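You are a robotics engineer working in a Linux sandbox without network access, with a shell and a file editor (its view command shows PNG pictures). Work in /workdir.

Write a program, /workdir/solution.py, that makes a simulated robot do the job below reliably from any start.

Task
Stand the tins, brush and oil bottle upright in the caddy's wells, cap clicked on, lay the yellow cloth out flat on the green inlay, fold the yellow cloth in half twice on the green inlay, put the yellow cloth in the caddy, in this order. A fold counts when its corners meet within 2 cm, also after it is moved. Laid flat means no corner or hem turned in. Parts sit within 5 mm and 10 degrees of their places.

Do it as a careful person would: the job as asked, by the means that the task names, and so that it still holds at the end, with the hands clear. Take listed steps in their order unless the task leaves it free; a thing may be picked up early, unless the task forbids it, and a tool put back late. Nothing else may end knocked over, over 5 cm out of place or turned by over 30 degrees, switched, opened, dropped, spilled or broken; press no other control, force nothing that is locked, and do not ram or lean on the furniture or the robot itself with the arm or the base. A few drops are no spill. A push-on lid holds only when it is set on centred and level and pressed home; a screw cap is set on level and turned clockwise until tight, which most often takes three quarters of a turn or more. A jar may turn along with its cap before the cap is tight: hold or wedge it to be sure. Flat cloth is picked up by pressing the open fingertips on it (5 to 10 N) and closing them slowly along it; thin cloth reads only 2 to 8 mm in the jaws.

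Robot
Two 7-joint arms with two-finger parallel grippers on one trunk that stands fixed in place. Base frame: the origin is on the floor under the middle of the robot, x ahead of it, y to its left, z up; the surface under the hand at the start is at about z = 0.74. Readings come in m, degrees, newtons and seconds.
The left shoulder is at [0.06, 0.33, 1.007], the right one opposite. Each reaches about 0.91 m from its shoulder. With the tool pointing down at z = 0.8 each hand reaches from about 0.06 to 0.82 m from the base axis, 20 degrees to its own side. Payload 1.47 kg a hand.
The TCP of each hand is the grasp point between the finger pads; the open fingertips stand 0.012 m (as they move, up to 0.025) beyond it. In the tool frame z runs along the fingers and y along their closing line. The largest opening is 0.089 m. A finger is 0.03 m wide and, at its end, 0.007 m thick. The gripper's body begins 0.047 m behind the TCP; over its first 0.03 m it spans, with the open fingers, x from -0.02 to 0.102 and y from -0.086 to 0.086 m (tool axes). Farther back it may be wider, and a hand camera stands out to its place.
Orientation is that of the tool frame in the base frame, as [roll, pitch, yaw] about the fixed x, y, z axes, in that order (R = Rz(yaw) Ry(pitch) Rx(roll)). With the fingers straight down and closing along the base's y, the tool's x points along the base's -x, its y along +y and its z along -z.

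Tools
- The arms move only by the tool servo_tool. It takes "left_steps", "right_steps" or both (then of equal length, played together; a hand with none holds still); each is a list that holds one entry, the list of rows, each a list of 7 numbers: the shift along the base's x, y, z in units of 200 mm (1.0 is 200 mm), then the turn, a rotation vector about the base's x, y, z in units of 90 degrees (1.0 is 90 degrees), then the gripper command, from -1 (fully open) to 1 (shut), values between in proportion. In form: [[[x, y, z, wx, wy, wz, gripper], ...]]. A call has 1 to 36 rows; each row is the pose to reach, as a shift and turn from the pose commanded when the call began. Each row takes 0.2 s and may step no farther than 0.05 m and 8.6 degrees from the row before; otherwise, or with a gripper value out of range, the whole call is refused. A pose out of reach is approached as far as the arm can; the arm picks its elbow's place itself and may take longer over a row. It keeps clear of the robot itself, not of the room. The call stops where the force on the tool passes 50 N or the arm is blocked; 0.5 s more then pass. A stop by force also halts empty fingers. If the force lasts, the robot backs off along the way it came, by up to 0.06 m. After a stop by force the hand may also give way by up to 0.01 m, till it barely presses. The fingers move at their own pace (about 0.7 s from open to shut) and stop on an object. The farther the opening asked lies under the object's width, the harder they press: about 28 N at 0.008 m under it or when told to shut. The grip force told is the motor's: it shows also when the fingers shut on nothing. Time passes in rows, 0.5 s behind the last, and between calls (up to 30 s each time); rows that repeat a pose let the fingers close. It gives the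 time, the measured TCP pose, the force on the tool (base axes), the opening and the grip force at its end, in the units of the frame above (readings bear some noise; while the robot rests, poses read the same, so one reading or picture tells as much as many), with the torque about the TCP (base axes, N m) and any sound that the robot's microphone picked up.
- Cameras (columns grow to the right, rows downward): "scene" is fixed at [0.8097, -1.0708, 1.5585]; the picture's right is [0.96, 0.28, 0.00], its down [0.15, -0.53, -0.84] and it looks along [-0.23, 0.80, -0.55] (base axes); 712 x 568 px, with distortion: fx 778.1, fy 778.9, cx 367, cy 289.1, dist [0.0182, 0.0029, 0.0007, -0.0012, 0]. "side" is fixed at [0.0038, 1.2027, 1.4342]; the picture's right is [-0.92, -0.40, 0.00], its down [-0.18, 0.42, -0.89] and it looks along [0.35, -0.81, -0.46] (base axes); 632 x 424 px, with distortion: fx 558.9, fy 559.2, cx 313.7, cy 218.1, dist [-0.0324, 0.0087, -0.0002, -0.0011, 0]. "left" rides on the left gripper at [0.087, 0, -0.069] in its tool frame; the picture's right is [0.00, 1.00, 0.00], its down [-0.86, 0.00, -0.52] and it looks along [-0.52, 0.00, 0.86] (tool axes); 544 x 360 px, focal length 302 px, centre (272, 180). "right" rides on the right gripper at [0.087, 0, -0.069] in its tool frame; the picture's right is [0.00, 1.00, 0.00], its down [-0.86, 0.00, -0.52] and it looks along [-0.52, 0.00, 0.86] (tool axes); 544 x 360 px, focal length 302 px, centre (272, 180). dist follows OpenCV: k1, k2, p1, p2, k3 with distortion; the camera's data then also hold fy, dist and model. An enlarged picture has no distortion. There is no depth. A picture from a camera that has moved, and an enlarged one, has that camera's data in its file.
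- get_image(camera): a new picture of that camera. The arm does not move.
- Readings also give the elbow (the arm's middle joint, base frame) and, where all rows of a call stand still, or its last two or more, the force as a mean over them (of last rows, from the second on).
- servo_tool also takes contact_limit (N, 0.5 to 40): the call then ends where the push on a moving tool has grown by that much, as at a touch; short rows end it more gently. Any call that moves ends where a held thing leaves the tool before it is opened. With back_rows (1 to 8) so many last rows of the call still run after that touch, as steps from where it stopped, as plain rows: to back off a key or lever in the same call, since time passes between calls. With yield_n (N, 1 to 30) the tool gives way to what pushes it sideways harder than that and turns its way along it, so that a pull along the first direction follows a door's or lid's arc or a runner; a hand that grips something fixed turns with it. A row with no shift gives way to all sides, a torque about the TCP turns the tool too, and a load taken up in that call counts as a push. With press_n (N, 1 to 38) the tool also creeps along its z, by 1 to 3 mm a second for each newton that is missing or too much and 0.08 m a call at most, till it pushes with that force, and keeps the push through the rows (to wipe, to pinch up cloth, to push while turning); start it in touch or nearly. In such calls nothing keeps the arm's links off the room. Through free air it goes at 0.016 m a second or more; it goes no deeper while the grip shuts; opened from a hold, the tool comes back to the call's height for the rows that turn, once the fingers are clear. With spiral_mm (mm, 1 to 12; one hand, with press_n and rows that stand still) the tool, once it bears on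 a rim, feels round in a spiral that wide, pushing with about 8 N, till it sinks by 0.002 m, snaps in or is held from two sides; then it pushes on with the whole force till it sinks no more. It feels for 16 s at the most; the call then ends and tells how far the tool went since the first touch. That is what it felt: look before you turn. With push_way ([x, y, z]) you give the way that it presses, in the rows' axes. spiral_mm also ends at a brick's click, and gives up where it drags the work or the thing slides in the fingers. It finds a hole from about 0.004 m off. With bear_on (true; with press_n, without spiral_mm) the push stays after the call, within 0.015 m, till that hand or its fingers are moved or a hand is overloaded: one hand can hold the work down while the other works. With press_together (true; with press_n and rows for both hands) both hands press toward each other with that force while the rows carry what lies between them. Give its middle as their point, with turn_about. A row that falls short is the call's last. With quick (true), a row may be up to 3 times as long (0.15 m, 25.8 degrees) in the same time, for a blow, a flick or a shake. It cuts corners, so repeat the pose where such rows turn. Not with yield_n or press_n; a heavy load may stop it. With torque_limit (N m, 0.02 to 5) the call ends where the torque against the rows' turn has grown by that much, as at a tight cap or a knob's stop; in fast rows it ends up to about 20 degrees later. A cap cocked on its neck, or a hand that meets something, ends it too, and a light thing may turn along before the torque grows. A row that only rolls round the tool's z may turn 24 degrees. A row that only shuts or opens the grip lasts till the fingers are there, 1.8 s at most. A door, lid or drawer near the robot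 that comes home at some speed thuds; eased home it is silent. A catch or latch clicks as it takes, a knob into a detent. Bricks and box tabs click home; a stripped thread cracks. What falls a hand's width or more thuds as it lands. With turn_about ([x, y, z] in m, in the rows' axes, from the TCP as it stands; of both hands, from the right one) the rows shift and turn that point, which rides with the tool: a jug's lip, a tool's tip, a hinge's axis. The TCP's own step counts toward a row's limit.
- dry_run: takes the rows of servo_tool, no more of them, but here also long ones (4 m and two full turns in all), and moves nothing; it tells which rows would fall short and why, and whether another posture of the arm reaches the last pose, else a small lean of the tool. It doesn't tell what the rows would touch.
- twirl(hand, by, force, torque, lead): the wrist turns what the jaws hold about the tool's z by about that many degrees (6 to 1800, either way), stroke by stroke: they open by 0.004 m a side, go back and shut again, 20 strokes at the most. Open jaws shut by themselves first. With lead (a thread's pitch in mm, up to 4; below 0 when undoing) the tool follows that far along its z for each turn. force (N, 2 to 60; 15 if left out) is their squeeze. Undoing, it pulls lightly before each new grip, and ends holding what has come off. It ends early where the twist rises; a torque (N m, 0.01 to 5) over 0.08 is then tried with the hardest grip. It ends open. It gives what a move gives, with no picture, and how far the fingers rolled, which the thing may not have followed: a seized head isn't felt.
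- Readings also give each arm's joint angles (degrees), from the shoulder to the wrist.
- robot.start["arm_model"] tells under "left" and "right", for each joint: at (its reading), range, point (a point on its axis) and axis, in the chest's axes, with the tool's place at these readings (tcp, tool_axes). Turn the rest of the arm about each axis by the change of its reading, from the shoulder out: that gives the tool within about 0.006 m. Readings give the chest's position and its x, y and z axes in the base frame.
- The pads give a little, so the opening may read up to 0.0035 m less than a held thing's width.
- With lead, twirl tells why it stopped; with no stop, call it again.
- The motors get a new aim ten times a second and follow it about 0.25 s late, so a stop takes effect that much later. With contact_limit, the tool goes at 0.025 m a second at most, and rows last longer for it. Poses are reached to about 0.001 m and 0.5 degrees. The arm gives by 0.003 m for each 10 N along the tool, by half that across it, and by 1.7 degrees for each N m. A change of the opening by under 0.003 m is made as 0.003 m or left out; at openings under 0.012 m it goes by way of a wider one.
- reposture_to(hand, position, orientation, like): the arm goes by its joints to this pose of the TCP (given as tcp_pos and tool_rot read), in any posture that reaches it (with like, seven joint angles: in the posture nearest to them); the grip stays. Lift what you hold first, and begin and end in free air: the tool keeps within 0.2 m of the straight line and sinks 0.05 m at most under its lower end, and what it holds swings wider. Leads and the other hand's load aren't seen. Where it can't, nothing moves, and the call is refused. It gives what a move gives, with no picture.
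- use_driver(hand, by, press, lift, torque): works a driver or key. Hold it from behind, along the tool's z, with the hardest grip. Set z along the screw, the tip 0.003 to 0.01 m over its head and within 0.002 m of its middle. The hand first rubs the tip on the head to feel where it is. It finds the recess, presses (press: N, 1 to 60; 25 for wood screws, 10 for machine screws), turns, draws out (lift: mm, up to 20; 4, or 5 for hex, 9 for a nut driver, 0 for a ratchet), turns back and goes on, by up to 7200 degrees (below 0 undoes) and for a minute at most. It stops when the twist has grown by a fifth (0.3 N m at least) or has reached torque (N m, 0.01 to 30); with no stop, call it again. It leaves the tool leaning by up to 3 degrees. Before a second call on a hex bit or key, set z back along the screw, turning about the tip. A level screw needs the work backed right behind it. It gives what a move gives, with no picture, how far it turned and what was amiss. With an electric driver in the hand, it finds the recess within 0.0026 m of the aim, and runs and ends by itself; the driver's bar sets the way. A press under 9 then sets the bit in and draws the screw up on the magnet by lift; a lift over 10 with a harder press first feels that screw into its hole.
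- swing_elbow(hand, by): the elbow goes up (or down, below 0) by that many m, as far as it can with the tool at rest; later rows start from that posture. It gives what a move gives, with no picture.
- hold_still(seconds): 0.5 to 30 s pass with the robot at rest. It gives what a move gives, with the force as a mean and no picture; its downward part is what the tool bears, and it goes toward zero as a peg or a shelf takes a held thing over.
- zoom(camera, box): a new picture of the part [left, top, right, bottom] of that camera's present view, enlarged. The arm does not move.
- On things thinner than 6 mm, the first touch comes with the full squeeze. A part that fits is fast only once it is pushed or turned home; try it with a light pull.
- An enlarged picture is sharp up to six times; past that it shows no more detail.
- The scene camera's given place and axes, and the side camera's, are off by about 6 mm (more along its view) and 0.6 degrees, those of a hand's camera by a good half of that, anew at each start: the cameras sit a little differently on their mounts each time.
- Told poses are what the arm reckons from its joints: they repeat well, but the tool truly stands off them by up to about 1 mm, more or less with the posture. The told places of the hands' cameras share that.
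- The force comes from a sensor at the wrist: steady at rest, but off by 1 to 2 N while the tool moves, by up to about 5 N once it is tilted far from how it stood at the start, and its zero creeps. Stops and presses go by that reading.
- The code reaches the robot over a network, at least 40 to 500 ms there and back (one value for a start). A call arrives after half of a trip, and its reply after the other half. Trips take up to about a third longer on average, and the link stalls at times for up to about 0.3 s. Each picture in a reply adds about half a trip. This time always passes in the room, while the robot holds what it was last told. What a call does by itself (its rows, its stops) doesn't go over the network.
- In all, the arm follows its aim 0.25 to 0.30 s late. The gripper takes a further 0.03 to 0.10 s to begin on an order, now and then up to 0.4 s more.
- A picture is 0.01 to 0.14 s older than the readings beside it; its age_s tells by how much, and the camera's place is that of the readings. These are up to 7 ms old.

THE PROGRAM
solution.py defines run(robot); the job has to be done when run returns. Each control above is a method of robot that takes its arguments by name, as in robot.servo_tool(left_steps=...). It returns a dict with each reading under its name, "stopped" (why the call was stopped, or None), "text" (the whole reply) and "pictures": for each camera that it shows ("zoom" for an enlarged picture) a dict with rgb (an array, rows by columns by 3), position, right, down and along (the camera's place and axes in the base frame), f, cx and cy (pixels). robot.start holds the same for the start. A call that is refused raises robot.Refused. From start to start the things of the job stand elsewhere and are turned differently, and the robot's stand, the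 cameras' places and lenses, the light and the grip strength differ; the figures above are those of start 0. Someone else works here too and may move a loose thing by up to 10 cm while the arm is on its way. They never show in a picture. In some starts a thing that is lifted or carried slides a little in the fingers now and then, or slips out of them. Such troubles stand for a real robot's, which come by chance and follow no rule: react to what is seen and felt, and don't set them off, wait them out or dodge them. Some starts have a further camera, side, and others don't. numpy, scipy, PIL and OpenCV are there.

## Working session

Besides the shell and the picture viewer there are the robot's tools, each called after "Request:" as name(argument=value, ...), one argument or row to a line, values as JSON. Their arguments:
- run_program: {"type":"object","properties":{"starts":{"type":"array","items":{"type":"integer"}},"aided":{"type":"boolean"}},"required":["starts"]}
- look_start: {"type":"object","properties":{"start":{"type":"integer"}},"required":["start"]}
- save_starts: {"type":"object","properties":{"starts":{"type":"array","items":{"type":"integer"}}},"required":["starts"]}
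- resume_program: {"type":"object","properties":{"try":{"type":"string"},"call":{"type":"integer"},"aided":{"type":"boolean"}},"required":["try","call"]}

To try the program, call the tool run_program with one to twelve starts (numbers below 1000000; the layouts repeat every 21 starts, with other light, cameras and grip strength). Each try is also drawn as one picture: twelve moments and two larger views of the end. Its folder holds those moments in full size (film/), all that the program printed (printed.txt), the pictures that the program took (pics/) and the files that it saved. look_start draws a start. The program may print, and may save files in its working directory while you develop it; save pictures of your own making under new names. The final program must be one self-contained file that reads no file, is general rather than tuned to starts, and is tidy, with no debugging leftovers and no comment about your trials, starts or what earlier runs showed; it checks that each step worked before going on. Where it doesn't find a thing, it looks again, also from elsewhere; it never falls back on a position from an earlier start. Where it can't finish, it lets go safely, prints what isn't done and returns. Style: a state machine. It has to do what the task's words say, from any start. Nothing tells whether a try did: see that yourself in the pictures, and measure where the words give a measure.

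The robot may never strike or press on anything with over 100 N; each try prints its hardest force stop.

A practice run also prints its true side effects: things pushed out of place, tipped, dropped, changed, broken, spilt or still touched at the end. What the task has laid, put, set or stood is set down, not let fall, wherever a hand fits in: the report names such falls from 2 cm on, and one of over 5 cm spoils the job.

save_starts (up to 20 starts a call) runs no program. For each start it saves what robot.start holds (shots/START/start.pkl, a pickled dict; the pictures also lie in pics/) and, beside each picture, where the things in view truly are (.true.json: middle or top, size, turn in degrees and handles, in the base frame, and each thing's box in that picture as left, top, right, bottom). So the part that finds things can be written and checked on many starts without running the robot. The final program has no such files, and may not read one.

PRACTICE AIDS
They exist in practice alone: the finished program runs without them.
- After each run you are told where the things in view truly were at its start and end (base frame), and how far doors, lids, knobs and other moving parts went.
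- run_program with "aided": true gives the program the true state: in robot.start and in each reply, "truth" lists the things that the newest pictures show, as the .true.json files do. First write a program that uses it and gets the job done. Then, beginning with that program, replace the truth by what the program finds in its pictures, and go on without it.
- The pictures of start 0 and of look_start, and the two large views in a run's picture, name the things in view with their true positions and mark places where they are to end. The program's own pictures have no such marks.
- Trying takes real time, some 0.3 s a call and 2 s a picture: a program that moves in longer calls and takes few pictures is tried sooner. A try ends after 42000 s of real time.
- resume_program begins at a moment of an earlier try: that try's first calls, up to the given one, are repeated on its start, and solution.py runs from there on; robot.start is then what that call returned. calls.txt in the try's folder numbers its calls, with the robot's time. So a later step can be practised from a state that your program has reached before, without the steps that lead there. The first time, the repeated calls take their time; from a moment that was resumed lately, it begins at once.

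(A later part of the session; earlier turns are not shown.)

```bash
cd /workdir; cat src/20_camera.py src/55_scout.py; sed -n 88,100p src/75_pincher.py
```

```text
# ----------------------------------------------------------------------------
# Pictures
# ----------------------------------------------------------------------------

class View:
    """A picture together with the place of its camera."""

    def __init__(self, picture, tool=None, correction=None, grey=None):
        self.rgb = np.ascontiguousarray(picture["rgb"])
        self.grey = usual_grey(self.rgb) if grey is None else grey
        self.position = np.array(picture["position"], float)
        self.axes = np.array([picture["right"], picture["down"], picture["along"]], float).T
        self.focal = np.array([picture["f"], picture.get("fy", picture["f"])], float)
        self.centre = np.array([picture["cx"], picture["cy"]], float) - 0.5
        self.distortion = np.array(picture.get("dist", np.zeros(5)), float)
        self.tool = tool
        self.told = self.position, self.axes
        if correction is not None:
            self.correct(correction)

    def correct(self, correction):
        """Applies a shift and a turn, both in the camera's own axes, to its told place."""
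        position, frame = self.told
        self.position = position + frame @ correction[:3]
        self.axes = frame @ Rotation.from_rotvec(correction[3:6]).as_matrix()

    def project(self, points):
        local = (np.asarray(points, float) - self.position) @ self.axes
        xy = local[..., :2] / np.maximum(local[..., 2:], 1e-4)
        if self.distortion.any():
            k1, k2, p1, p2, k3 = self.distortion
            x, y = np.clip(xy[..., 0], -1.2, 1.2), np.clip(xy[..., 1], -1.2, 1.2)
            r2 = x * x + y * y
            radial = 1 + r2 * (k1 + r2 * (k2 + r2 * k3))
            xy = np.stack([x * radial + 2 * p1 * x * y + p2 * (r2 + 2 * x * x),
                           y * radial + p1 * (r2 + 2 * y * y) + 2 * p2 * x * y], -1)
        return xy * self.focal + self.centre

    def rays(self, pixels):
        xy = (np.asarray(pixels, float) - self.centre) / self.focal
        if self.distortion.any():
            xy = cv2.undistortPoints(xy.reshape(-1, 1, 2), np.eye(3), self.distortion).reshape(xy.shape)
        return np.concatenate([xy, np.ones_like(xy[..., :1])], -1) @ self.axes.T

    def on_level(self, pixels, z):
        """Where the pixels' rays meet the height z."""
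        rays = self.rays(pixels)
        return self.position + rays * ((z - self.position[2]) / np.minimum(rays[..., 2:], -1e-3))

    def shows(self, points, margin=0):
        u = self.project(points)
        height, width = self.rgb.shape[:2]
        return ((u[..., 0] > margin) & (u[..., 0] < width - 1 - margin)
                & (u[..., 1] > margin) & (u[..., 1] < height - 1 - margin))

    def sees(self, points):
        """Which points are in the picture and not behind the camera's own fingers."""
        return self.shows(points, 3) & (self.sample(self.clear, points) > 0.99)

    def sample(self, image, points):
        """The values of an image of this view's size where the points appear."""
        u = np.clip(self.project(points), -9, 9999).astype(np.float32)
        if u.ndim == 2:
            u = np.vstack([u, [(0, 0)]]).astype(np.float32)[None]
            return cv2.remap(image, u, None, cv2.INTER_LINEAR)[0, :-1]
        return cv2.remap(image, u, None, cv2.INTER_LINEAR)

    def tones(self):
        return cv2.GaussianBlur(self.rgb.astype(np.float32), (0, 0), 0.9) / np.float32(self.rgb.mean() + 10)

    def colours(self):
        """How far each pixel is of each named colour (0 to 1), with the table's colour taken as grey."""
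        r, g, b, light = shares(self.rgb * (100 / self.grey))
        light = light / 100
        plain = ramp(np.abs(r - g), 0.07, 0.04) * ramp(np.abs(r - b - 0.02), 0.1, 0.06)
        maps = {"red": ramp(r - g, 0.15, 0.25),
                "yellow": ramp(r - b, 0.1, 0.2) * ramp(r - g, 0.22, 0.16) * ramp(r - g, -0.02, 0.03),
                "cream": plain * ramp(light + 8 * (r - b), 1.45, 1.95),
                "black": plain * ramp(light, 0.75, 0.5),
                "steel": plain * ramp(light, 0.5, 0.8),
                "tan": ramp(r - b, 0.05, 0.1) * ramp(r - b, 0.28, 0.22) * ramp(r - g, 0.0, 0.03),
                "blue": ramp(b - r, 0.12, 0.2) * ramp(b - g, 0.05, 0.11),
                "teal": ramp(b - r, 0.06, 0.11) * ramp(g - r, 0.04, 0.08) * ramp(b - g, 0.08, 0.05),
                "green": ramp(g - r, 0.03, 0.08) * ramp(g - b, 0.015, 0.045)}
        return {name: (image * self.clear).astype(np.float32) for name, image in maps.items()}

    def clear(self):
        """1 in the picture, but 0 where a hand camera's own fingers may hide the room."""
        mask = np.zeros(self.rgb.shape[:2], np.uint8)
        if self.tool is not None:
            half, tip = self.tool[6] / 2, tip_length(self.tool[6])
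            for s in (-1, 1):
                for ys, zs in (((half - 0.003, half + 0.014), (tip + 0.002, -0.03)),
                               ((half - 0.003, half + 0.035), (tip - 0.036, -0.055))):
                    box = np.array([(x, s * y, z) for x in (-0.018, 0.018) for y in ys for z in zs])
                    u = self.project(self.tool[:3] + box @ axes(self.tool).T)
                    cv2.fillConvexPoly(mask, cv2.convexHull(np.round(u).astype(np.int32)), 1)
        return 1 - cv2.dilate(mask, disc(1)).astype(np.float32)


class Plan:
    """A level grid on the table onto which pictures are laid; its rows run along x, its columns along y."""

    def __init__(self, low, high, cell):
        self.low, self.cell = np.array(low, float), cell
        self.shape = tuple(np.round((np.array(high) - self.low) / cell).astype(int))

    def points(self, z):
        i, j = np.indices(self.shape)
        return np.stack([self.low[0] + i * self.cell, self.low[1] + j * self.cell, np.full(self.shape, z)], -1)

    def place(self, index):
        return self.low + np.asarray(index, float) * self.cell

    def index(self, xy):
        return (np.asarray(xy, float)[..., :2] - self.low) / self.cell

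    def value(self, image, xy):
        index = np.moveaxis(np.atleast_2d(self.index(xy)), -1, 0)
        return ndimage.map_coordinates(np.asarray(image, np.float32), index, order=1)

    def lay(self, view, z):
        """The picture laid onto the height z, and where it is valid."""
        points = self.points(z)
        return view.sample(view.rgb, points), view.sees(points)


class Eyes:
    """Takes pictures, with each camera's mounting error taken out as far as it is known."""

    def __init__(self, arms):
        self.arms = arms
        self.correction = {}
        self.grey = {}

    def view(self, camera, picture):
        tool = moved(self.arms.pose(camera), opening=self.arms.width(camera)) if camera in HANDS else None
        return View(picture, tool, self.correction.get(camera), self.grey.get(camera))

    def look(self, camera):
        return self.view(camera, self.arms.call("get_image", camera=camera)["pictures"][camera])

    def zoom(self, camera, whole, points):
        """An enlarged picture of the part of the view `whole` that holds the points."""
        height, width = whole.rgb.shape[:2]
        u = whole.project(points)
        size = np.clip(max(np.ptp(u[:, 0]) / width, np.ptp(u[:, 1]) / height), 1 / 6, 1)
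        half = size * np.array([width, height]) / 2
        middle = np.clip((u.min(0) + u.max(0)) / 2, half, np.array([width, height]) - half)
        box = [int(round(v)) for v in (*(middle - half), *(middle + half))]
        return self.view(camera, self.arms.call("zoom", camera=camera, box=box)["pictures"]["zoom"])


def viewing(target, distance, face=0.0, slant=0.0, opening=WIDE):
    """The hand pose whose camera looks at the target; with no slant it looks straight down,
    with a positive one it stands off to the camera's side of the hand."""
    q = pose((0, 0, 0), face, 31.1 - slant, opening)
    frame = axes(q)
    along = frame @ np.array([-0.517, 0.0, 0.856])
    q[:3] = np.asarray(target, float) - distance * along - frame @ CAMERA_MOUNT
    return q


def shares(rgb, blur=0.8):
    """Each colour's share of a pixel's brightness, and that brightness."""
    image = cv2.GaussianBlur(rgb.astype(np.float32), (0, 0), blur) if blur else rgb.astype(np.float32)
    total = image.sum(-1) + 6
    return image[..., 0] / total, image[..., 1] / total, image[..., 2] / total, total / 3


def ramp(x, low, high):
    return np.clip((x - low) / (high - low), 0, 1)


def usual_grey(rgb):
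    """The middle colour of a picture's paler, nearly colourless pixels."""
    r, g, b, light = shares(rgb)
    tint = np.abs(r - g) + np.abs(b - g) + (light < np.percentile(light, 30))
    return np.maximum(np.median(rgb[tint <= np.percentile(tint, 25)], axis=0), 1.0)


def pieces(mask, least=1):
    """The connected pieces of a mask, largest first."""
    count, labels, stats, _ = cv2.connectedComponentsWithStats(mask.astype(np.uint8))
    order = sorted(range(1, count), key=lambda k: -stats[k, cv2.CC_STAT_AREA])
    return [labels == k for k in order[:12] if stats[k, cv2.CC_STAT_AREA] >= least]


def disc(radius):
    return cv2.getStructuringElement(cv2.MORPH_ELLIPSE, (2 * radius + 1, 2 * radius + 1))


def opened(mask, radius):
    return cv2.morphologyEx(mask.astype(np.uint8), cv2.MORPH_OPEN, disc(radius)) > 0


def closed(mask, radius):
    return cv2.morphologyEx(mask.astype(np.uint8), cv2.MORPH_CLOSE, disc(radius)) > 0


def outline(mask):
    """The outer border of a mask as (row, column) points."""
    borders, _ = cv2.findContours(mask.astype(np.uint8), cv2.RETR_EXTERNAL, cv2.CHAIN_APPROX_NONE)
    return max(borders, key=len)[:, 0, ::-1].astype(float)


# ----------------------------------------------------------------------------
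# Looking about with the hands' cameras
# ----------------------------------------------------------------------------

class Scout:
    PARKED = {"left": pose((0.36, 0.38, 1.08)), "right": pose((0.36, -0.38, 1.08))}
    LOOKOUTS = (((0.55, -0.27), 90), ((0.47, -0.2), 0), ((0.42, -0.33), -90),
                ((0.5, 0.0), 60), ((0.72, -0.3), 0), ((0.7, 0.0), 20))
    MOUNTING = (0.003, 0.003, 0.006, 0.006, 0.006, 0.006)

    def __init__(self, arms, eyes, room):
        self.arms, self.eyes, self.room = arms, eyes, room

    def way_to(self, goals, height=0.11, via=None):
        """The stations that take one or both hands to poses, over the top of everything on the table."""
        def raised(q):
            return moved(q, UP * max(0, self.room.table + height - lowest(q)))

        starts = {h: self.arms.pose(h) for h in goals}
        stations = [{h: raised(poses[h]) for h in goals} for poses in (starts, via, goals) if poses]
        stations[0] = {h: drawn_in(h, q) for h, q in stations[0].items()}
        way = stations[:1] * 2 if any(stations[0][h][2] > starts[h][2] + 0.005 for h in goals) else []
        for a, b in zip(stations, stations[1:]):
            count = max(int(max(norm(b[h][:3] - a[h][:3]) / 0.13, norm(b[h][3:6] - a[h][3:6]) / 40)) + 1 for h in goals)
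            way += [{h: drawn_in(h, raised(a[h] + (b[h] - a[h]) * k / count)) for h in goals} for k in range(1, count)]
            way += [b]
        if any(stations[-1][h][2] > goals[h][2] for h in goals):
            way += [stations[-1], goals]
        return way

    def travel(self, goals, height=0.11):
        self.arms.go(by_hand(self.way_to(goals, height)))
        for hand, q in goals.items():
            if q[6] == WIDE and lowest(q) > self.room.table + 0.25 and self.arms.is_wound_up(hand):
                self.arms.reposture(hand)

    def park(self, *hands):
        self.travel({h: self.PARKED[h] for h in hands})

    def view_of(self, hand, target, distance, slants=(0, -15, -30), faces=range(-135, 136, 15)):
        """Goes to the handiest pose that looks at the target and takes a picture; None if there is none."""
        now, options = self.arms.pose(hand), []
        for (rank, slant), face in itertools.product(enumerate(slants), faces):
            q = viewing(target, distance, wrap(face), slant)
            q[2] += max(0, self.room.table + 0.105 - lowest(q))
            options.append((strain(hand, q) + rank + abs(q[3] - now[3]) / 400 + abs(q[3]) / 300, q))
        for _, q in sorted((o for o in options if o[0] < np.inf), key=lambda o: o[0])[:3]:
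            try:
                self.travel({hand: q})
            except Trouble:
                continue
            return self.eyes.look(hand)
        return None

    def lookout(self, k):
        xy, face = self.LOOKOUTS[k]
        return self.view_of("right", at(xy, self.room.table), 0.48, (0,), (face, face / 2))

    def find_caddy(self):
        """Looks until the caddy shows; returns it with the picture."""
        for k in range(len(self.LOOKOUTS)):
            view = self.lookout(k)
            caddy = view and Caddy.find(view, self.room.table, self.room.stowed)
            if caddy:
                return caddy, view
        raise Trouble("the caddy was not found")

    def measure_caddy(self):
        """Measures the caddy's place from several sides; the first time, also the table's height
        and the right camera's mounting error."""
        room = self.room
        caddy, first = self.find_caddy()
        views = [self.view_of("right", caddy.point(0, -0.07), 0.27, slants, faces)
                 for slants, faces in (((31, 15), (130, 110)), ((0,), (0,)), ((31, 15), (-130, -110)))]
        views = [first] + [view for view in views if view]
        known = "right" in self.eyes.correction
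        spread = None if known else (0.014, 0.014, 0.008, 0.05) + self.MOUNTING
        caddy, share, correction = caddy.fit(views, 0.014, room.stowed, spread)
        log('   caddy', caddy.top, caddy.yaw, share, correction)  #DBG
        if share < 0.5 or len(views) < 3:
            raise Trouble("the views of the caddy do not agree")
        room.set_caddy(caddy)
        if not known:
            room.table = caddy.top[2] - caddy.HEIGHT
            self.adjust("right", correction, first)

    def calibrate_left(self):
        """Learns the left camera's mounting error from views of the caddy."""
        caddy = self.room.caddy
        faces = outward("left", caddy.top) + np.array([0, -15, 15])
        views = [self.view_of("left", caddy.point(0, 0.03), distance, (-20, -30, -40, -50), faces)
                 for distance in (0.45, 0.3)]
        views = [view for view in views if view]
        if views:
            _, share, correction = caddy.fit(views, 0.014, self.room.stowed, (0.0002,) * 4 + self.MOUNTING)
            log('   left', len(views), share, correction)  #DBG
            if share > 0.3:
                return self.adjust("left", correction, views[0])
        raise Trouble("the left camera does not find the caddy where the right one did")

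    def adjust(self, hand, correction, view):
        """Keeps a camera's mounting error, and the colour that it gives the table beside the caddy."""
        caddy = self.room.caddy
        beside = np.array([caddy.point(x, y, -caddy.HEIGHT) for x in (-0.2, -0.17, -0.145, 0.145, 0.17, 0.2)
                           for y in np.linspace(-0.12, 0.12, 13)])
        self.eyes.grey[hand] = np.median(view.sample(view.rgb, beside[view.sees(beside)]), axis=0)
        self.eyes.correction[hand] = correction

    def caddy_stands(self, view, least=0.45, slack=0.003):
        """Whether the picture shows the caddy where it was measured."""
        caddy, share, _ = self.room.caddy.fit([view], 0.004, self.room.stowed)
        log('   caddy check', np.round((caddy.top - self.room.caddy.top) * 1000, 1), round(caddy.yaw - self.room.caddy.yaw, 2), round(share, 2))  #DBG
        return share > least and norm(caddy.top - self.room.caddy.top) < slack
                break
        if sheet is None:
            raise Trouble("the cloth was not found")
        if len(views) == 1:
            low, high = sheet.border.min(0) - 0.015, sheet.border.max(0) + 0.015
            views.insert(0, self.eyes.zoom("left", views[0], np.array([at(low, level), at(high, level)])))
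            sheet = Sheet.find(views, plan, level) or sheet
        logsheet(self, sheet, views)  #DBG
        return sheet

    def trails(self):
        """Whether the scene camera shows cloth at the table's edge."""
        inlay, view = self.inlay, self.eyes.look("scene")
```

```bash
cd /workdir; cat src/50_room.py; cat dev/lab2.py dev/m16.py dev/m17.py dev/flow.py dev/e9.py; ls runs 2>/dev/null | tail -5; ls
```

```text
# ----------------------------------------------------------------------------
# The caddy, and where everything stands
# ----------------------------------------------------------------------------

class Caddy:
    """Its own axes start in the middle of its top: x runs along the wells, y from them across the tray."""

    HALF = np.array([0.125, 0.1325])
    HEIGHT, DEPTH, WALL = 0.026, 0.021, 0.005
    TRAY_EDGE, WELL_ROW = -0.0625, -0.0975
    WELLS = {POLISH: (-0.089, 0.0255), WAX: (-0.02, 0.021), BOTTLE: (0.042, 0.0169), BRUSH: (0.098, 0.0079)}

    def __init__(self, top, yaw):
        self.top, self.yaw = np.array(top, float), yaw
        self.frame = turning(np.radians(yaw) * UP)

    def point(self, x, y, z=0.0):
        return self.top + self.frame @ [x, y, z]

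    def local(self, points):
        return (points - self.top) @ self.frame

    def well(self, shape):
        """The middle of the floor of the shape's well."""
        return self.point(self.WELLS[shape][0], self.WELL_ROW, -self.DEPTH)

    def tray(self, x=0.0, y=0.0):
        return self.point(x, (self.TRAY_EDGE + self.HALF[1] - self.WALL) / 2 + y, -self.DEPTH)

    def over_tray(self, points):
        x, y, _ = np.moveaxis(self.local(points), -1, 0)
        return (np.abs(x) < self.HALF[0] - self.WALL) & (y > self.TRAY_EDGE) & (y < self.HALF[1] - self.WALL)

    def distance(self, points):
        (a, b), w, p = self.HALF, self.WALL, self.local(points)
        boxes = np.array([(-a, -b, 0, a, self.TRAY_EDGE), (-a, -b, 0, w - a, b), (a - w, -b, 0, a, b),
                          (-a, b - w, 0, a, b), (-a, -b, -self.DEPTH, a, b)])
        p = p[..., None, :]
        excess = np.concatenate([np.maximum(boxes[:, :2] - p[..., :2], p[..., :2] - boxes[:, 3:]),
                                 p[..., 2:] - boxes[:, 2:3]], -1)
        return beyond(excess).min(-1)

    def edges(self, filled=()):
        a, b = self.HALF
        found = [ring((x, self.WELL_ROW, 0), r, 36) for shape, (x, r) in self.WELLS.items() if shape not in filled]
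        found += [line((s * a, 0.006 - b, 0), (s * a, b - 0.006, 0), 30) for s in (-1, 1)]
        found += [line((0.01 - a, y, 0), (a - 0.01, y, 0), 30) for y in (-b, self.TRAY_EDGE, b)]
        return np.vstack([f[0] for f in found]), np.vstack([f[1] for f in found])

    def fit(self, views, slide, filled=(), spread=None):
        """The caddy that suits the pictures' edges, and how well. A spread for the caddy's shift and turn
        that goes on with one for the camera's shift and turn also gives the camera's mounting error."""
        points, tangents = self.edges(filled)

        def carry(x, view, p):
            if len(x) > 4:
                view.correct(x[4:])
            return self.top + x[:3] + p @ (turning(x[3] * UP) @ self.frame).T

        x, share = fit_edges(views, lambda *_: (points, tangents @ self.frame.T), carry,
                             spread or (slide, slide, 0.0002, 4 * slide), slide)
        return Caddy(self.top + x[:3], self.yaw + np.degrees(x[3])), share, x[4:]

    @classmethod
    def find(cls, view, table, filled=()):
        """The caddy, if the picture shows most of it."""
        plan = Plan((0.15, -0.85), (1.15, 0.45), 0.003)
        teal = view.sample(view.colours["teal"], plan.points(table + cls.HEIGHT)) > 0.5
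        for piece in pieces(opened(closed(teal, 3), 2), 1000)[:2]:
            middle, size, angle = cv2.minAreaRect(outline(piece).astype(np.float32))
            if np.abs(np.sort(size) * plan.cell - 2 * cls.HALF).max() < 0.03:
                top = at(plan.place(middle), table + cls.HEIGHT)
                fits = [cls(top, wrap(angle + 90 * k)).fit([view], 0.012, filled) for k in range(4)]
                caddy, share, _ = max(fits, key=lambda fit: fit[1])
                if share > 0.45:
                    return caddy
        return None


class Room:
    """What is known of the table: its height, the caddy and the places of the parts."""

    def __init__(self):
        self.table = 0.74
        self.caddy = None
        self.places = {}
        self.stowed = []

    def goal(self, shape):
        if shape is CAP:
            return self.goal(BOTTLE)[0] + UP * (CAP_SEAT - BOTTLE.length / 2 + CAP.length / 2), UP
        return self.caddy.well(shape) + UP * shape.length / 2, UP

    def set_caddy(self, caddy):
        self.caddy = caddy
        self.places.update({shape: self.goal(shape) for shape in self.stowed})

    def clearance(self, centres, radii=0.0, without=None):
        """From spheres to the nearest thing, leaving out the part named."""
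        distances = [centres[..., 2] - self.table, self.caddy.distance(centres)]
        distances += [shape.distance(place, centres) for shape, place in self.places.items() if shape is not without]
        return float((np.min(distances, axis=0) - radii).min())

    def resting(self, shape, xy, axis):
        """The centres that the shape has when it rests over the points xy."""
        centres = np.concatenate([xy, np.full((len(xy), 1), self.table)], 1)
        caddy = self.caddy
        inside = (np.abs(caddy.local(centres)[:, :2]) < caddy.HALF).all(1)
        sunk = caddy.over_tray(centres)
        for owner, (_, radius) in caddy.WELLS.items():
            if standing(axis) and radius > shape.hold.width / 2:
                sunk |= np.linalg.norm(xy - caddy.well(owner)[:2], axis=1) < radius - shape.radius + 0.005
        centres[:, 2] += inside * caddy.HEIGHT - sunk * caddy.DEPTH + shape.half_height(axis)
        return centres

    def seeds(self, shape, views):
        """Patches of the shape's colours and of about its size: (view, pixel, height along the shape)."""
        points, _, areas, colours = shape.skin
        keys = sorted(set(colours) & {"red", "cream", "yellow", "blue", "black"})
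        for view, colour, least in itertools.product(views, keys, (0.4, 0.9)):
            _, _, stats, middles = cv2.connectedComponentsWithStats((view.colours[colour] > least).astype(np.uint8))
            band = colours == colour
            spots = view.on_level(middles, self.table + 0.02)
            size = stats[:, cv2.CC_STAT_AREA] * (np.linalg.norm(spots - view.position, axis=1) / view.focal[0]) ** 2
            ratio = np.abs(np.log(size / (0.12 * areas[band].sum()) + 1e-9))
            near = (np.abs(spots[:, :2] - [0.62, -0.1]) < [0.42, 0.6]).all(1)
            for k in [k for k in np.argsort(ratio) if ratio[k] < 1.7 and near[k]][:5]:
                yield view, middles[k], np.average(points[band, 2], weights=areas[band])

    def search(self, shape, views):
        """Places where the shape may rest, by the pictures' colours: [(likeness, place)], best first."""
        grid = np.stack(np.meshgrid(*[np.linspace(-1, 1, 7)] * 2), -1).reshape(-1, 2)

        def best_near(xy, axis, span):
            centres = self.resting(shape, xy + span * grid, axis)
            seeing = [view for view in views if view.sees(centres).mean() > 0.7]
            scores = sum((shape.likeness(view, centres, axis) for view in seeing), np.zeros(len(grid)))
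            return scores.max() / (len(seeing) + 0.3 * (len(views) > 1) + 1e-9), (centres[np.argmax(scores)], axis)

        found, tried = [], collections.defaultdict(list)
        for (view, pixel, height), axis in itertools.product(self.seeds(shape, views), shape.resting_axes()):
            spot = view.on_level(pixel, self.table + shape.half_height(axis) + height * axis[2]) - height * axis
            if all(norm(spot - other) > 0.005 for other in tried[tuple(axis)]):
                tried[tuple(axis)].append(spot)
                found.append(best_near(spot[:2], axis, 0.01))
        found = [max((best_near(centre[:2], turning(np.radians(turn) * UP) @ axis, 0.003) for turn in (0, -5, 5)), key=lambda f: f[0])
                 for _, (centre, axis) in sorted(found, key=lambda f: -f[0])[:16]]
        return sorted(found, key=lambda f: -f[0])
import re as _re
def job():
    import fcntl
    with open('/workdir/dev/variant.txt','r+') as f:
        fcntl.flock(f,fcntl.LOCK_EX); done=f.read().split()
        jobs=[eval(l) for l in open('/workdir/dev/jobs.txt').read().strip().split('\n')]
        for k,v in enumerate(jobs):
            if str(k) not in done: f.write(f' {k}'); return v
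def nums(s): return [float(x) for x in _re.findall(r'-?\d+\.\d*(?:e[-+]?\d+)?',s)]
def setup(run):
    T=open(f'/workdir/runs/{run}/log.txt').read()
    v=nums(_re.search(r'   inlay (.*)',T).group(1))
    r=nums([l for l in _re.findall(r'   caddy \[[^]]*\][^[]*\[[^]]*\]',T) if not l.endswith('[]')][-1])
    return v[:3],v[3:7],v[7:13],r[5:11]
def fits(v):
    C={int(l.split()[0][1:]):l for l in open(f"/workdir/runs/{v['run']}/log.txt") if l.startswith('#')}
    m=_re.search(r't=([\d.]+)',C[v['call']]); return abs(float(m.group(1))-_START['time_s'])<0.25
def lab2(robot):
    global _START; _START=robot.start
    v=job(); log('JOB',v); inlay,caddy,left,right=setup(v.get('base',v['run']))
    log('   inlay',*inlay,0,caddy[:3],caddy[3],left); log('   caddy',caddy[:3],caddy[3],1.0,right)
    truth0(robot); J=Job(robot); A=J.arms
    J.room.stowed=list(PARTS); J.room.set_caddy(Caddy(caddy[:3],caddy[3])); J.room.table=caddy[2]-0.026
    J.folder.inlay=Inlay(*inlay,np.zeros((0,3))); J.scout.eyes.correction.update(left=np.array(left),right=np.array(right))
    A.opening={h:0.0 if A.width(h)<0.013 and A.read(h,'finger_force')>3 else A.width(h) for h in HANDS}
    return v,J,A,J.folder
def shot(F,tag,p=None,size=0.17):
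    V=F.eyes.look('scene'); p=np.mean([tip_of(F.arms.pose(h)) for h in HANDS],0)-0.04*UP if p is None else p
    Z=F.eyes.zoom('scene',V,p+size*np.vstack([np.eye(3),-np.eye(3)])); cv2.imwrite(f's{_N[0]:03d}_{tag}.png',Z.rgb[...,::-1])
    c=np.array(TRUTH['yellow cloth']['own_corners'])*1000; d=np.linalg.norm(c[:,None]-c[None],axis=2)
    log('   SHOT',tag,(c-c.mean(0)).round().astype(int).tolist(),'max',round(d.max()),'w',[F.arms.width(h) for h in HANDS])
def cs(F):
    F.arms.call('get_image',camera='scene'); return np.array(TRUTH['yellow cloth']['own_corners'])*1000
def true_sheet(F):
    c=cs(F)/1000; t=TRUTH['yellow cloth']; near=c.mean(0)[:2]; line=unit(across(c[0,:2]+c[3,:2]-c[1,:2]-c[2,:2])); line*=np.sign(line[0])
    return near,line
def fold2(F,v):
    A=F.arms; near,y=F.inlay.near,F.inlay.right+0.23; table=F.room.table
    if v.get('look'):
        S=F.look(); a,b=S.point(1,0.5),S.point(0,0.5); line=unit(a-b); mid=b
    else:
        F.scout.park('left'); mid,line=true_sheet(F); mid=mid-0.002*line+v.get('dy',-0.002)*across(line)
    off=v.get('aim',0.003)*across(line); way=azimuth(across(line))
    pinches={'left':Pinch(mid+off+(0.208-v.get('afar',0.04))*line,way,v.get('wf',v.get('w',0.07))),'right':Pinch(mid+off+v.get('anear',0.018)*line,way,v.get('w',0.07))}
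    xy=np.array([near-0.01,y])
    for _,hold in F.holds_for(pinches,xy,0.16):
        if F.approach(hold.poses,hold.lifting(xy,0.16)): break
    c0=cs(F); poses=hold.poses; log('TRY',[q[3:6].round().tolist() for q in poses.values()])
    def res(tag):
        d=cs(F)-c0; log('   RES',tag,[A.width(h) for h in HANDS],[float(A.read(h,'finger_force')) for h in HANDS],'dy R(low,top) L(low,top)',d[[0,3,1,2],1].round().astype(int).tolist(),'dx',d[[0,3,1,2],0].round().astype(int).tolist())
    reading=F.press(poses,v.get('f',5))
    def to(o,n,**k):
        A.move({h:[moved(A.pose(h),opening=A.opening[h]+(o-A.opening[h])*k/n) for k in (*range(1,n+1),n)] for h in HANDS},**k)
    P=dict(press_n=reading,push_way=DOWN)
    to(0.02,v.get('rows',7),**P); res('20')
    for o,up in v.get('shut',((0.0,0),)):
        if up: A.move({h:[moved(A.pose(h),up*UP)] for h in HANDS}); to(o,2)
        else: to(o,2,**P)
        res(o)
    for _ in range(v.get('regrips',3)):
        slack=[h for h in HANDS if A.read(h,'finger_force')<16]
        if slack: A.move({h:[moved(A.pose(h),opening=o) for o in (0.007,0,0)] for h in slack}); res('regrip')
    A.go({h:[moved(A.pose(h),z*UP) for z in (0.01,0.025)] for h in HANDS}); res('lift'); shot(F,'lift',at(mid+(0.02,0),0.76),0.08)
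    F.carry([hold.at(hold.middle,0.16,hold.line)]+hold.lifting(xy,0.16)[1:],step=0.025); shot(F,'hung')
    back=v.get('back',15)
    for height in (0.16,0.05): F.carry([hold.at((near-0.09,y),height,back=back)]*2,step=0.025)
    way=[hold.at((near+x,y),height,back=back) for x,height in ((0.01,0.036),(0.094,0.025),(0.145,0.02))]
    F.carry(way+[F.lowered(way[-1],0.008)],step=0.02)
    F.let_go(HANDS,table+0.01); F.scout.park(*HANDS); shot(F,'free',cs(F).mean(0)/1000+(0.04,0.04,0),0.09)
def run(robot):
    v,J,A,F=lab2(robot); fold2(F,v)
def stow2(F,v):
    sheet=F.look(); F.scout.park('left'); A=F.arms
    spine,way=sheet.spine; w=v.get('sw',0.045); depth=v.get('depth',0.035)
    pinch=Pinch(spine+(depth-w/2)*way,azimuth(way),w)
    path=F.towing(spine+depth*way,way)
    for _,q in F.stances("right",pinch,path[-1][1])[:6]:
        stations=[{"right":by_tip("right",tip,q[3]+turn,(1-k/len(path))*q[4:6])} for k,(tip,turn) in enumerate(path)]
        if F.approach({"right":q},stations[2::3]+stations[-1:]): break
    F.pinch({"right":q},v.get('sf',5),{"right":way},0.012)
    def sh(tag): shot(F,tag,(cs(F).mean(0)/1000+tip_of(A.pose('right')))/2,0.13)
    sh('spine')
    for a,b in ((0,8),(8,16),(16,24),(24,99)): F.carry(stations[a:b],step=0.02); sh(f'tow{a}')
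    F.let_go(["right"],F.room.caddy.tray()[2]+0.01); log('RES tray',F.in_tray() is not None); sh('end')
def run(robot):
    v,J,A,F=lab2(robot)
    if '2' in v['do']: fold2(F,v)
    if 's' in v['do']: stow2(F,v)
def iron(F,v,f=8,secs=2,dx=0.006,dy=0.006,stroke=None,face=45,lean=0):
    A=F.arms; c=cs(F)/1000; p=c[np.argmax(c[:,2]),:2]+(dx,dy); table=F.room.table
    q=resting('right',by_tip('right',at(p,table),face,lean*heading(face)),table)
    F.scout.travel({'right':moved(q,0.04*UP)},height=0.03 if norm(A.pose('right')[:2]-q[:2])<0.08 else 0.11)
    log('TRY',f,secs,dx,dy,stroke,lean)
    reading=F.press({'right':moved(q,0.004*UP)},f)
    A.move({'right':[A.pose('right')]*int(secs*5)},press_n=reading,push_way=DOWN); shot(F,'press',at(p,0.75),0.05)
    if stroke: A.move({'right':[moved(A.pose('right'),at(stroke,0))]*2},step=0.003,press_n=reading,push_way=DOWN)
    A.move({'right':[moved(A.pose('right'),0.04*UP)]*3}); shot(F,'after',at(p,0.75),0.05)
def run(robot):
    v,J,A,F=lab2(robot)
    for t in v['tests']: iron(F,v,**t)
import sys,re,glob,numpy as np
for d in sorted(glob.glob('/workdir/runs/'+sys.argv[1]),key=lambda d:int(d.split('start')[-1])):
    out=[];state=''
    for l in open(d+'/log.txt'):
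        t=l.split()
        if not t: continue
        if t[0]=='=====':
            state=t[1]
            m={'settle_cloth':'s','square_cloth':'q','fold_cloth':'F','stow_cloth':'STOW'}.get(state)
            if m: out.append(m)
        if t[0]=='choose': out.append('c')
        if t[0]=='PINCH' and state=='spread_cloth' and t[1] in('3','4','9'): out.append('p' if t[1]!='9' else 'f')
        if t[0]=='TAUT': out.append(f'({float(t[1])*100:.0f})')
        if t[0]=='TROUBLE': out.append('!')
        if t[0]=='UNWIND': out.append('U')
        if t[0]=='SHEET':
            s=f' {t[1][1:]}:{float(t[3])*100:.0f}'
            m=re.search(r'pairs (.*)',l)
            if m:
                p=eval(m.group(1))
                if max(p)<120: s+=f'<<{max(p)}>>'
                elif max(p[:2])<60: s+=f'<{p[0]},{p[1]}>'
            out.append(s)
    print(d.split('start')[-1],''.join(out)[:900])
import random
def skip_parts(J):
    A=J.arms; J.get_ready(); J.scout.eyes.look('scene')
    b=TRUTH['dusting brush']; q=pinching(Pinch(np.array(b['centre'][:2]),0,0.035),0.743,b['yaw'],0)
    J.scout.travel({'right':q}); A.move({'right':[moved(q,opening=0)]*3})
    q2=pose([J.room.caddy.top[0]+0.0,J.room.caddy.top[1]-0.165,q[2]+0.001],0,0,0)
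    A.go({'right':[moved(q,(0,0,0.13),opening=0),moved(q2,(0,0,0.13)),q2,moved(q2,opening=0.025),moved(q2,(0,0,0.15),opening=0.025)]})
class Lab(Job):
    LIMIT=4500
    def get_ready(self):
        if self.room.caddy is None and not hasattr(self,'x'):
            self.x=1; skip_parts(Job0(self))
        return self.find_inlay
    def look_at_cloth(self):
        if _time.time()-_T0>self.LIMIT: print('time up'); return None
        return Job.look_at_cloth(self)
    def finish(self): self.scout.park(*HANDS)
class Job0:
    def __init__(self,J): self.arms,self.scout,self.room=J.arms,J.scout,J.room; self.get_ready=lambda:Job.get_ready(J)
def run(robot):
    truth0(robot); J=Lab(robot); J.run(); print('done',J.done,'rounds',J.rounds,int(_time.time()-_T0))
066_start7
067_start7
068_start7
069_start7
070_start7
dev
pics
runs
shots
solution.py
src
start0
```

```bash
cd /workdir; cat src/30_edges.py; for d in runs/061_start*; do echo $d; grep -E "^   (left|caddy \[|inlay)" $d/log.txt | cut -c1-230 | tail -3; done; cat dev/sheets.py dev/ld.py | head -60
```

```text
# ----------------------------------------------------------------------------
# Fitting a model's edges to pictures
# ----------------------------------------------------------------------------

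def edge_slopes(view, pixels, normals):
    """How steeply the colour changes along the normals at the pixels (any number of them a row)."""
    ends = [cv2.remap(view.tones, *np.moveaxis((pixels + s * normals[:, None]).astype(np.float32), -1, 0),
                      cv2.INTER_CUBIC, borderMode=cv2.BORDER_REPLICATE) for s in (-1, 1)]
    return np.linalg.norm(ends[1] - ends[0], axis=2)


def match_edges(view, points, tangents, slide, reach):
    """Slides the model over the picture by up to `slide` metres, then seeks each point's edge within `reach`.
    Returns the edges' pixels, their normals (in metres a pixel) and their weights."""
    u = view.project(points)
    t = view.project(points + 1e-3 * tangents) - u
    normals = np.stack([-t[:, 1], t[:, 0]], 1) / (np.linalg.norm(t, axis=1, keepdims=True) + 1e-9)
    metre = view.focal[0] / np.median(np.linalg.norm(points - view.position, axis=1))
    seen = view.sees(points)
    if slide:
        steps = np.arange(0, slide * metre + 1, max(slide * metre / 16, 1.0))
        steps = np.concatenate([-steps[:0:-1], steps])
        shifts = np.stack(np.meshgrid(steps, steps), -1).reshape(-1, 2)
        slopes = edge_slopes(view, u[:, None] + shifts, normals * max(steps[1] - steps[0], 1))
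        u = u + shifts[np.argmax(np.sqrt(slopes[seen]).sum(0))]
    span = max(reach * metre, 1.5)
    offsets = np.arange(-np.ceil(span + 1), np.ceil(span + 1) + 0.1, 0.5)
    slopes = edge_slopes(view, u[:, None] + offsets[:, None] * normals[:, None], normals)
    best = np.clip(np.argmax(slopes * np.exp(-0.5 * (offsets / span) ** 2), 1), 1, len(offsets) - 2)
    a, b, c = (slopes[np.arange(len(u)), best + k] for k in (-1, 0, 1))
    found = offsets[best] + 0.5 * np.clip(0.5 * (a - c) / np.minimum(a - 2 * b + c, -1e-6), -1, 1)
    return u + found[:, None] * normals, normals / metre, seen * np.clip((b - 0.02) / 0.08, 0, 1)


def fit_edges(views, edges, carry, spread, slide):
    """Finds the parameters, each of about its spread, that bring a model's edges onto the pictures' edges.
    edges(x, view) gives points and tangents, carry(x, view, points) takes points to where x has them.
    Returns the parameters and the share of the points in view that met an edge."""
    return max((follow_edges(views, edges, carry, np.array(spread, float), first) for first in (slide, slide / 3)),
               key=lambda fit: fit[1])


def follow_edges(views, edges, carry, spread, slide):
    x = np.zeros(len(spread))
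    for slide, reach in ((slide, 0.002), (slide / 3, 0.002), (0, 0.0015), (0, 0.001)):
        matches = []
        for view in views:
            points, tangents = edges(x, view)
            matches.append((view, points, *match_edges(view, carry(x, view, points), tangents, slide, reach)))
        weights = np.concatenate([m[4] for m in matches])

        def errors(y):
            return np.concatenate([((view.project(carry(y, view, points)) - pixels) * normals).sum(1)
                                   for view, points, pixels, normals, _ in matches])

        for scale in (max(slide, reach), reach / 2, reach / 3):
            e = errors(x)
            slope = np.stack([errors(x + d) - e for d in np.eye(len(x)) * 1e-5], 1) / 1e-5
            weighted = slope.T * weights / (1 + (e / scale) ** 2) / 0.003 ** 2
            x = x - np.linalg.solve(weighted @ slope + np.diag(spread ** -2), weighted @ e + x / spread ** 2)
    pixel = np.concatenate([np.linalg.norm(m[3], axis=1) for m in matches])
    met = (np.abs(errors(x)) < np.maximum(0.0005, 0.7 * pixel)) & (weights > 0.3)
    return x, met.sum() / max(sum(view.sees(carry(x, view, points)).sum() for view, points, *_ in matches), 25)


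def turning(vector):
    """The turn by a rotation vector in radians."""
    return Rotation.from_rotvec(vector).as_matrix()


def ring(centre, radius, count):
    a = np.linspace(0, 2 * np.pi, count, endpoint=False)
    out = np.stack([np.cos(a), np.sin(a), 0 * a], 1)
    return np.array(centre) + radius * out, np.cross(UP, out)


def line(a, b, count):
    return np.linspace(a, b, count), np.tile(unit(np.subtract(b, a)), (count, 1))
runs/061_start13
   caddy [ 0.64846106 -0.2211964   0.76653202] 0.015404861180432258 0.9752747252747253 [-0.00024867  0.00068502 -0.00050661  0.00187905 -0.00283403  0.00076019]
   left 2 0.7867132867132867 [ 0.00097239 -0.00182994 -0.00295687  0.00191608  0.001162   -0.00311762]
   inlay 0.40900000000000003 -0.08100000000000002 0.34199999999999997 49 [ 0.64846106 -0.2211964   0.76653202] 0.015404861180432258 [0.0009723903436599566, -0.001829944706024887, -0.00295686951483803, 0.0019160776285360958, 0.0011
runs/061_start14
   caddy [ 0.59821307 -0.27067625  0.76543938] 0.033548163471206066 0.9298724954462659 [ 0.0010986  -0.00107421 -0.00415838  0.00141241 -0.00143525  0.0013005 ]
   left 2 0.8200692041522492 [-0.00103503  0.00126673 -0.00268867  0.00015477 -0.0017293   0.00107891]
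   inlay 0.357 -0.131 0.29200000000000004 50 [ 0.59821307 -0.27067625  0.76543938] 0.033548163471206066 [-0.001035034651118681, 0.0012667270821355193, -0.0026886716687657573, 0.00015477456434272575, -0.0017292997272947688, 0.00107
runs/061_start16
   caddy [ 0.65103949 -0.27461674  0.76597547] -180.0633937840548 0.40239410681399634 [ 0.00400253 -0.00064037  0.00261976  0.00303392  0.00524332  0.0017447 ]
   caddy [ 0.64833532 -0.27089364  0.76612585] 0.007110587039614064 0.8211009174311926 [ 0.00379532 -0.00089712  0.00757463  0.00191268  0.00635764  0.00104209]
runs/061_start18
   caddy [ 0.64827527 -0.31947568  0.7659792 ] 0.1376832975114245 0.9648473635522664 [ 0.00179095 -0.00256099  0.00195068  0.00434455  0.00170136  0.00202853]
   left 2 0.8172413793103448 [-0.00040783  0.00076246 -0.00393624 -0.0030317   0.00012073  0.00025012]
   inlay 0.40700000000000003 -0.179 0.244 49 [ 0.64827527 -0.31947568  0.7659792 ] 0.1376832975114245 [-0.0004078320318848685, 0.0007624565202409641, -0.003936237735459161, -0.0030316997081305305, 0.00012073453695746355, 0.0002501
runs/061_start20
   caddy [ 0.54712188 -0.26986134  0.76564113] 0.23479251526648628 0.9881386861313869 [ 9.60717497e-05  1.06879795e-03  7.47751208e-03  1.74214246e-03
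   left 2 0.6563573883161512 [-0.00195785  0.0032369   0.00060456 -0.00345716 -0.00155632 -0.00233503]
   inlay 0.303 -0.129 0.30200000000000005 49 [ 0.54712188 -0.26986134  0.76564113] 0.23479251526648628 [-0.0019578548555678936, 0.0032369002727777457, 0.0006045553275295542, -0.00345715996192297, -0.00155632476170849, -0.002335027
runs/061_start21
   caddy [ 0.64838619 -0.2699229   0.7657346 ] -0.12839540145712788 0.9061930783242259 [-0.00099479  0.00165764  0.00202384  0.00135367 -0.00019378 -0.000132  ]
   left 2 0.6666666666666666 [-0.00153386  0.00065833 -0.00344524 -0.00058605 -0.00012228  0.00288681]
   inlay 0.405 -0.127 0.30200000000000005 48 [ 0.64838619 -0.2699229   0.7657346 ] -0.12839540145712788 [-0.001533862452903196, 0.000658334844145315, -0.0034452391574435965, -0.0005860517777353243, -0.00012228327119985255, 0.00288
runs/061_start22
   caddy [ 0.64791022 -0.1697268   0.76663021] -0.3592631655528281 0.8857938718662952 [ 0.00147993 -0.00078109  0.00131907 -0.00204726  0.00162715 -0.00127264]
   left 2 0.7377622377622378 [ 0.00082295 -0.0006942  -0.0032478   0.00197902  0.00239064 -0.00053587]
   inlay 0.40900000000000003 -0.02899999999999997 0.394 48 [ 0.64791022 -0.1697268   0.76663021] -0.3592631655528281 [0.0008229484670491383, -0.0006941980171274712, -0.003247795808176117, 0.001979023255931995, 0.002390638134876023
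runs/061_start26
   caddy [ 0.69824103 -0.31943661  0.76468356] -0.1533003368510939 0.9688359303391384 [ 0.00132189 -0.00378004 -0.00140258  0.00052101 -0.00625078  0.00117008]
   left 2 0.6376306620209059 [-0.00320546 -0.00144799 -0.00297811  0.00296251 -0.00317284  0.00562218]
   inlay 0.45499999999999996 -0.177 0.254 49 [ 0.69824103 -0.31943661  0.76468356] -0.1533003368510939 [-0.003205460301708728, -0.0014479867634177425, -0.0029781149157214765, 0.0029625104539414706, -0.0031728394205496648, 0.005622
runs/061_start4
   caddy [ 0.64719655 -0.21945995  0.76547706] 0.31045457964370216 0.9395050412465628 [ 1.34144077e-03 -9.74144621e-05 -8.04108050e-04  3.14499667e-03
   left 2 0.4013840830449827 [ 0.00458757  0.00102898 -0.000808   -0.00410017  0.01076132 -0.0009739 ]
   inlay 0.405 -0.08100000000000002 0.33399999999999996 47 [ 0.64719655 -0.21945995  0.76547706] 0.31045457964370216 [0.0045875710599372855, 0.0010289754016203603, -0.0008080023309378296, -0.004100172855935994, 0.01076132125748111
runs/061_start6
   caddy [ 0.64845761 -0.31925474  0.76670854] -0.03985495725824498 0.9073394495412844 [ 0.00029137 -0.00152278  0.00191541 -0.00095997  0.00310784  0.00427255]
   left 2 0.8304498269896193 [-0.00297112  0.00148767 -0.00087492 -0.00080412  0.00093766 -0.00141165]
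   inlay 0.40700000000000003 -0.179 0.244 48 [ 0.64845761 -0.31925474  0.76670854] -0.03985495725824498 [-0.0029711212623685706, 0.001487668297480916, -0.0008749166260437557, -0.0008041247548691453, 0.0009376581719275316, -0.00141
runs/061_start7
   caddy [ 0.64730875 -0.32131159  0.76726461] 0.08808636124743491 0.9780420860018298 [-0.00222695  0.00337502  0.00148308 -0.00331806  0.00049499 -0.00303368]
   left 2 0.8456140350877193 [ 0.00331111 -0.00314302 -0.00417394  0.0014737   0.00065887 -0.00033277]
   inlay 0.40900000000000003 -0.179 0.242 49 [ 0.64730875 -0.32131159  0.76726461] 0.08808636124743491 [0.003311109148757016, -0.0031430152142124515, -0.004173937760497233, 0.0014736953335817188, 0.0006588728311184239, -0.00033277
runs/061_start8
   caddy [ 0.59721875 -0.22047461  0.76573742] -0.07819390755296418 0.9643835616438357 [-0.00391057 -0.00166653 -0.00275369  0.00354822  0.00300614  0.00069569]
"montage of the looks of a run: sheets.py RUN k k k"
exec(open('/workdir/dev/ld.py').read())
def plan_of(run,k,cell=0.002):
    f=glob.glob(f'/workdir/runs/{run}/k{k:02d}_*.pkl')[0]; (views,o),t=pickle.load(open(f,'rb'))
    Vs=[]
    for d in views: v=View.__new__(View); v.__dict__.update(d); Vs.append(v)
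    plan=Plan((o[0]-0.06,o[1]-0.1),(o[0]+0.54,o[1]+0.46),cell)
    return Vs,plan,o,t
if __name__=='__main__':
    out=[]
    for a in sys.argv[1:]:
        run,ks=a.split(':')
        for k in ks.split(','):
            Vs,plan,o,t=plan_of(run,int(k)); S=Sheet.find(Vs,plan,0.742); im=np.ascontiguousarray(S.picture[...,::-1])
            for c in (t['own_corners'] if t else []): cv2.circle(im,tuple(plan.index(c)[::-1].astype(int)),3,(0,0,255),1)
            im=np.ascontiguousarray(im[::-1,::-1]); cv2.putText(im,f"{run.split('start')[1]}:{k}",(3,14),0,0.5,(255,255,255),1); out.append(im)
    while len(out)%5: out.append(0*out[0])
    cv2.imwrite('/tmp/a.png',np.vstack([np.hstack(out[i:i+5]) for i in range(0,len(out),5)]))
import glob,json,re,sys,pickle,time
exec(''.join(open(f).read() for f in sorted(glob.glob('/workdir/src/*.py')))); log=lambda *a:None
def calls(run):
    return {int(l.split()[0][1:]):l for l in open(f'/workdir/runs/{run}/log.txt') if l.startswith('#')}
def picname(run,n):
    "picture of my call number n (get_image / zoom)"
    C=calls(run); k=sum(1 for i,l in C.items() if i<=n and l.split()[1] in('get_image','zoom'))
    F=[f for f in sorted(glob.glob(f'/workdir/runs/{run}/pics/*.png'),key=lambda f:int(f.split('/')[-1].split('_')[0])) if not f.split('/')[-1].startswith('000')]
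    return F,k
def load(f,tool=None,corr=None,grey=None):
    d=json.load(open(f[:-4]+'.json')); d['rgb']=cv2.imread(f)[...,::-1]; return View(d,tool,corr,grey)
def pic(run,n):
    F,k=picname(run,n); return F[k-1]
def lastpose(run,n,h='R'):
    C=calls(run)
    for i in range(n,0,-1):
        m=re.search(' '+h+r'(\[[^]]*\])(\[[^]]*\]) F\[[^]]*\] w([\d.]+)',C.get(i,''))
        if m: return np.array(eval(m.group(1))+eval(m.group(2))+[float(m.group(3))],float)
def caddy_of(run):
    L=[l for l in re.findall(r'   caddy \[[^]]*\][^[]*\[[^]]*\]',open(f'/workdir/runs/{run}/log.txt').read()) if not l.endswith('[]')][-1]
    v=[float(x) for x in re.findall(r'-?\d+\.\d*(?:e-?\d+)?',L)]
    return Caddy(v[:3],v[3]),np.array(v[5:11])
```

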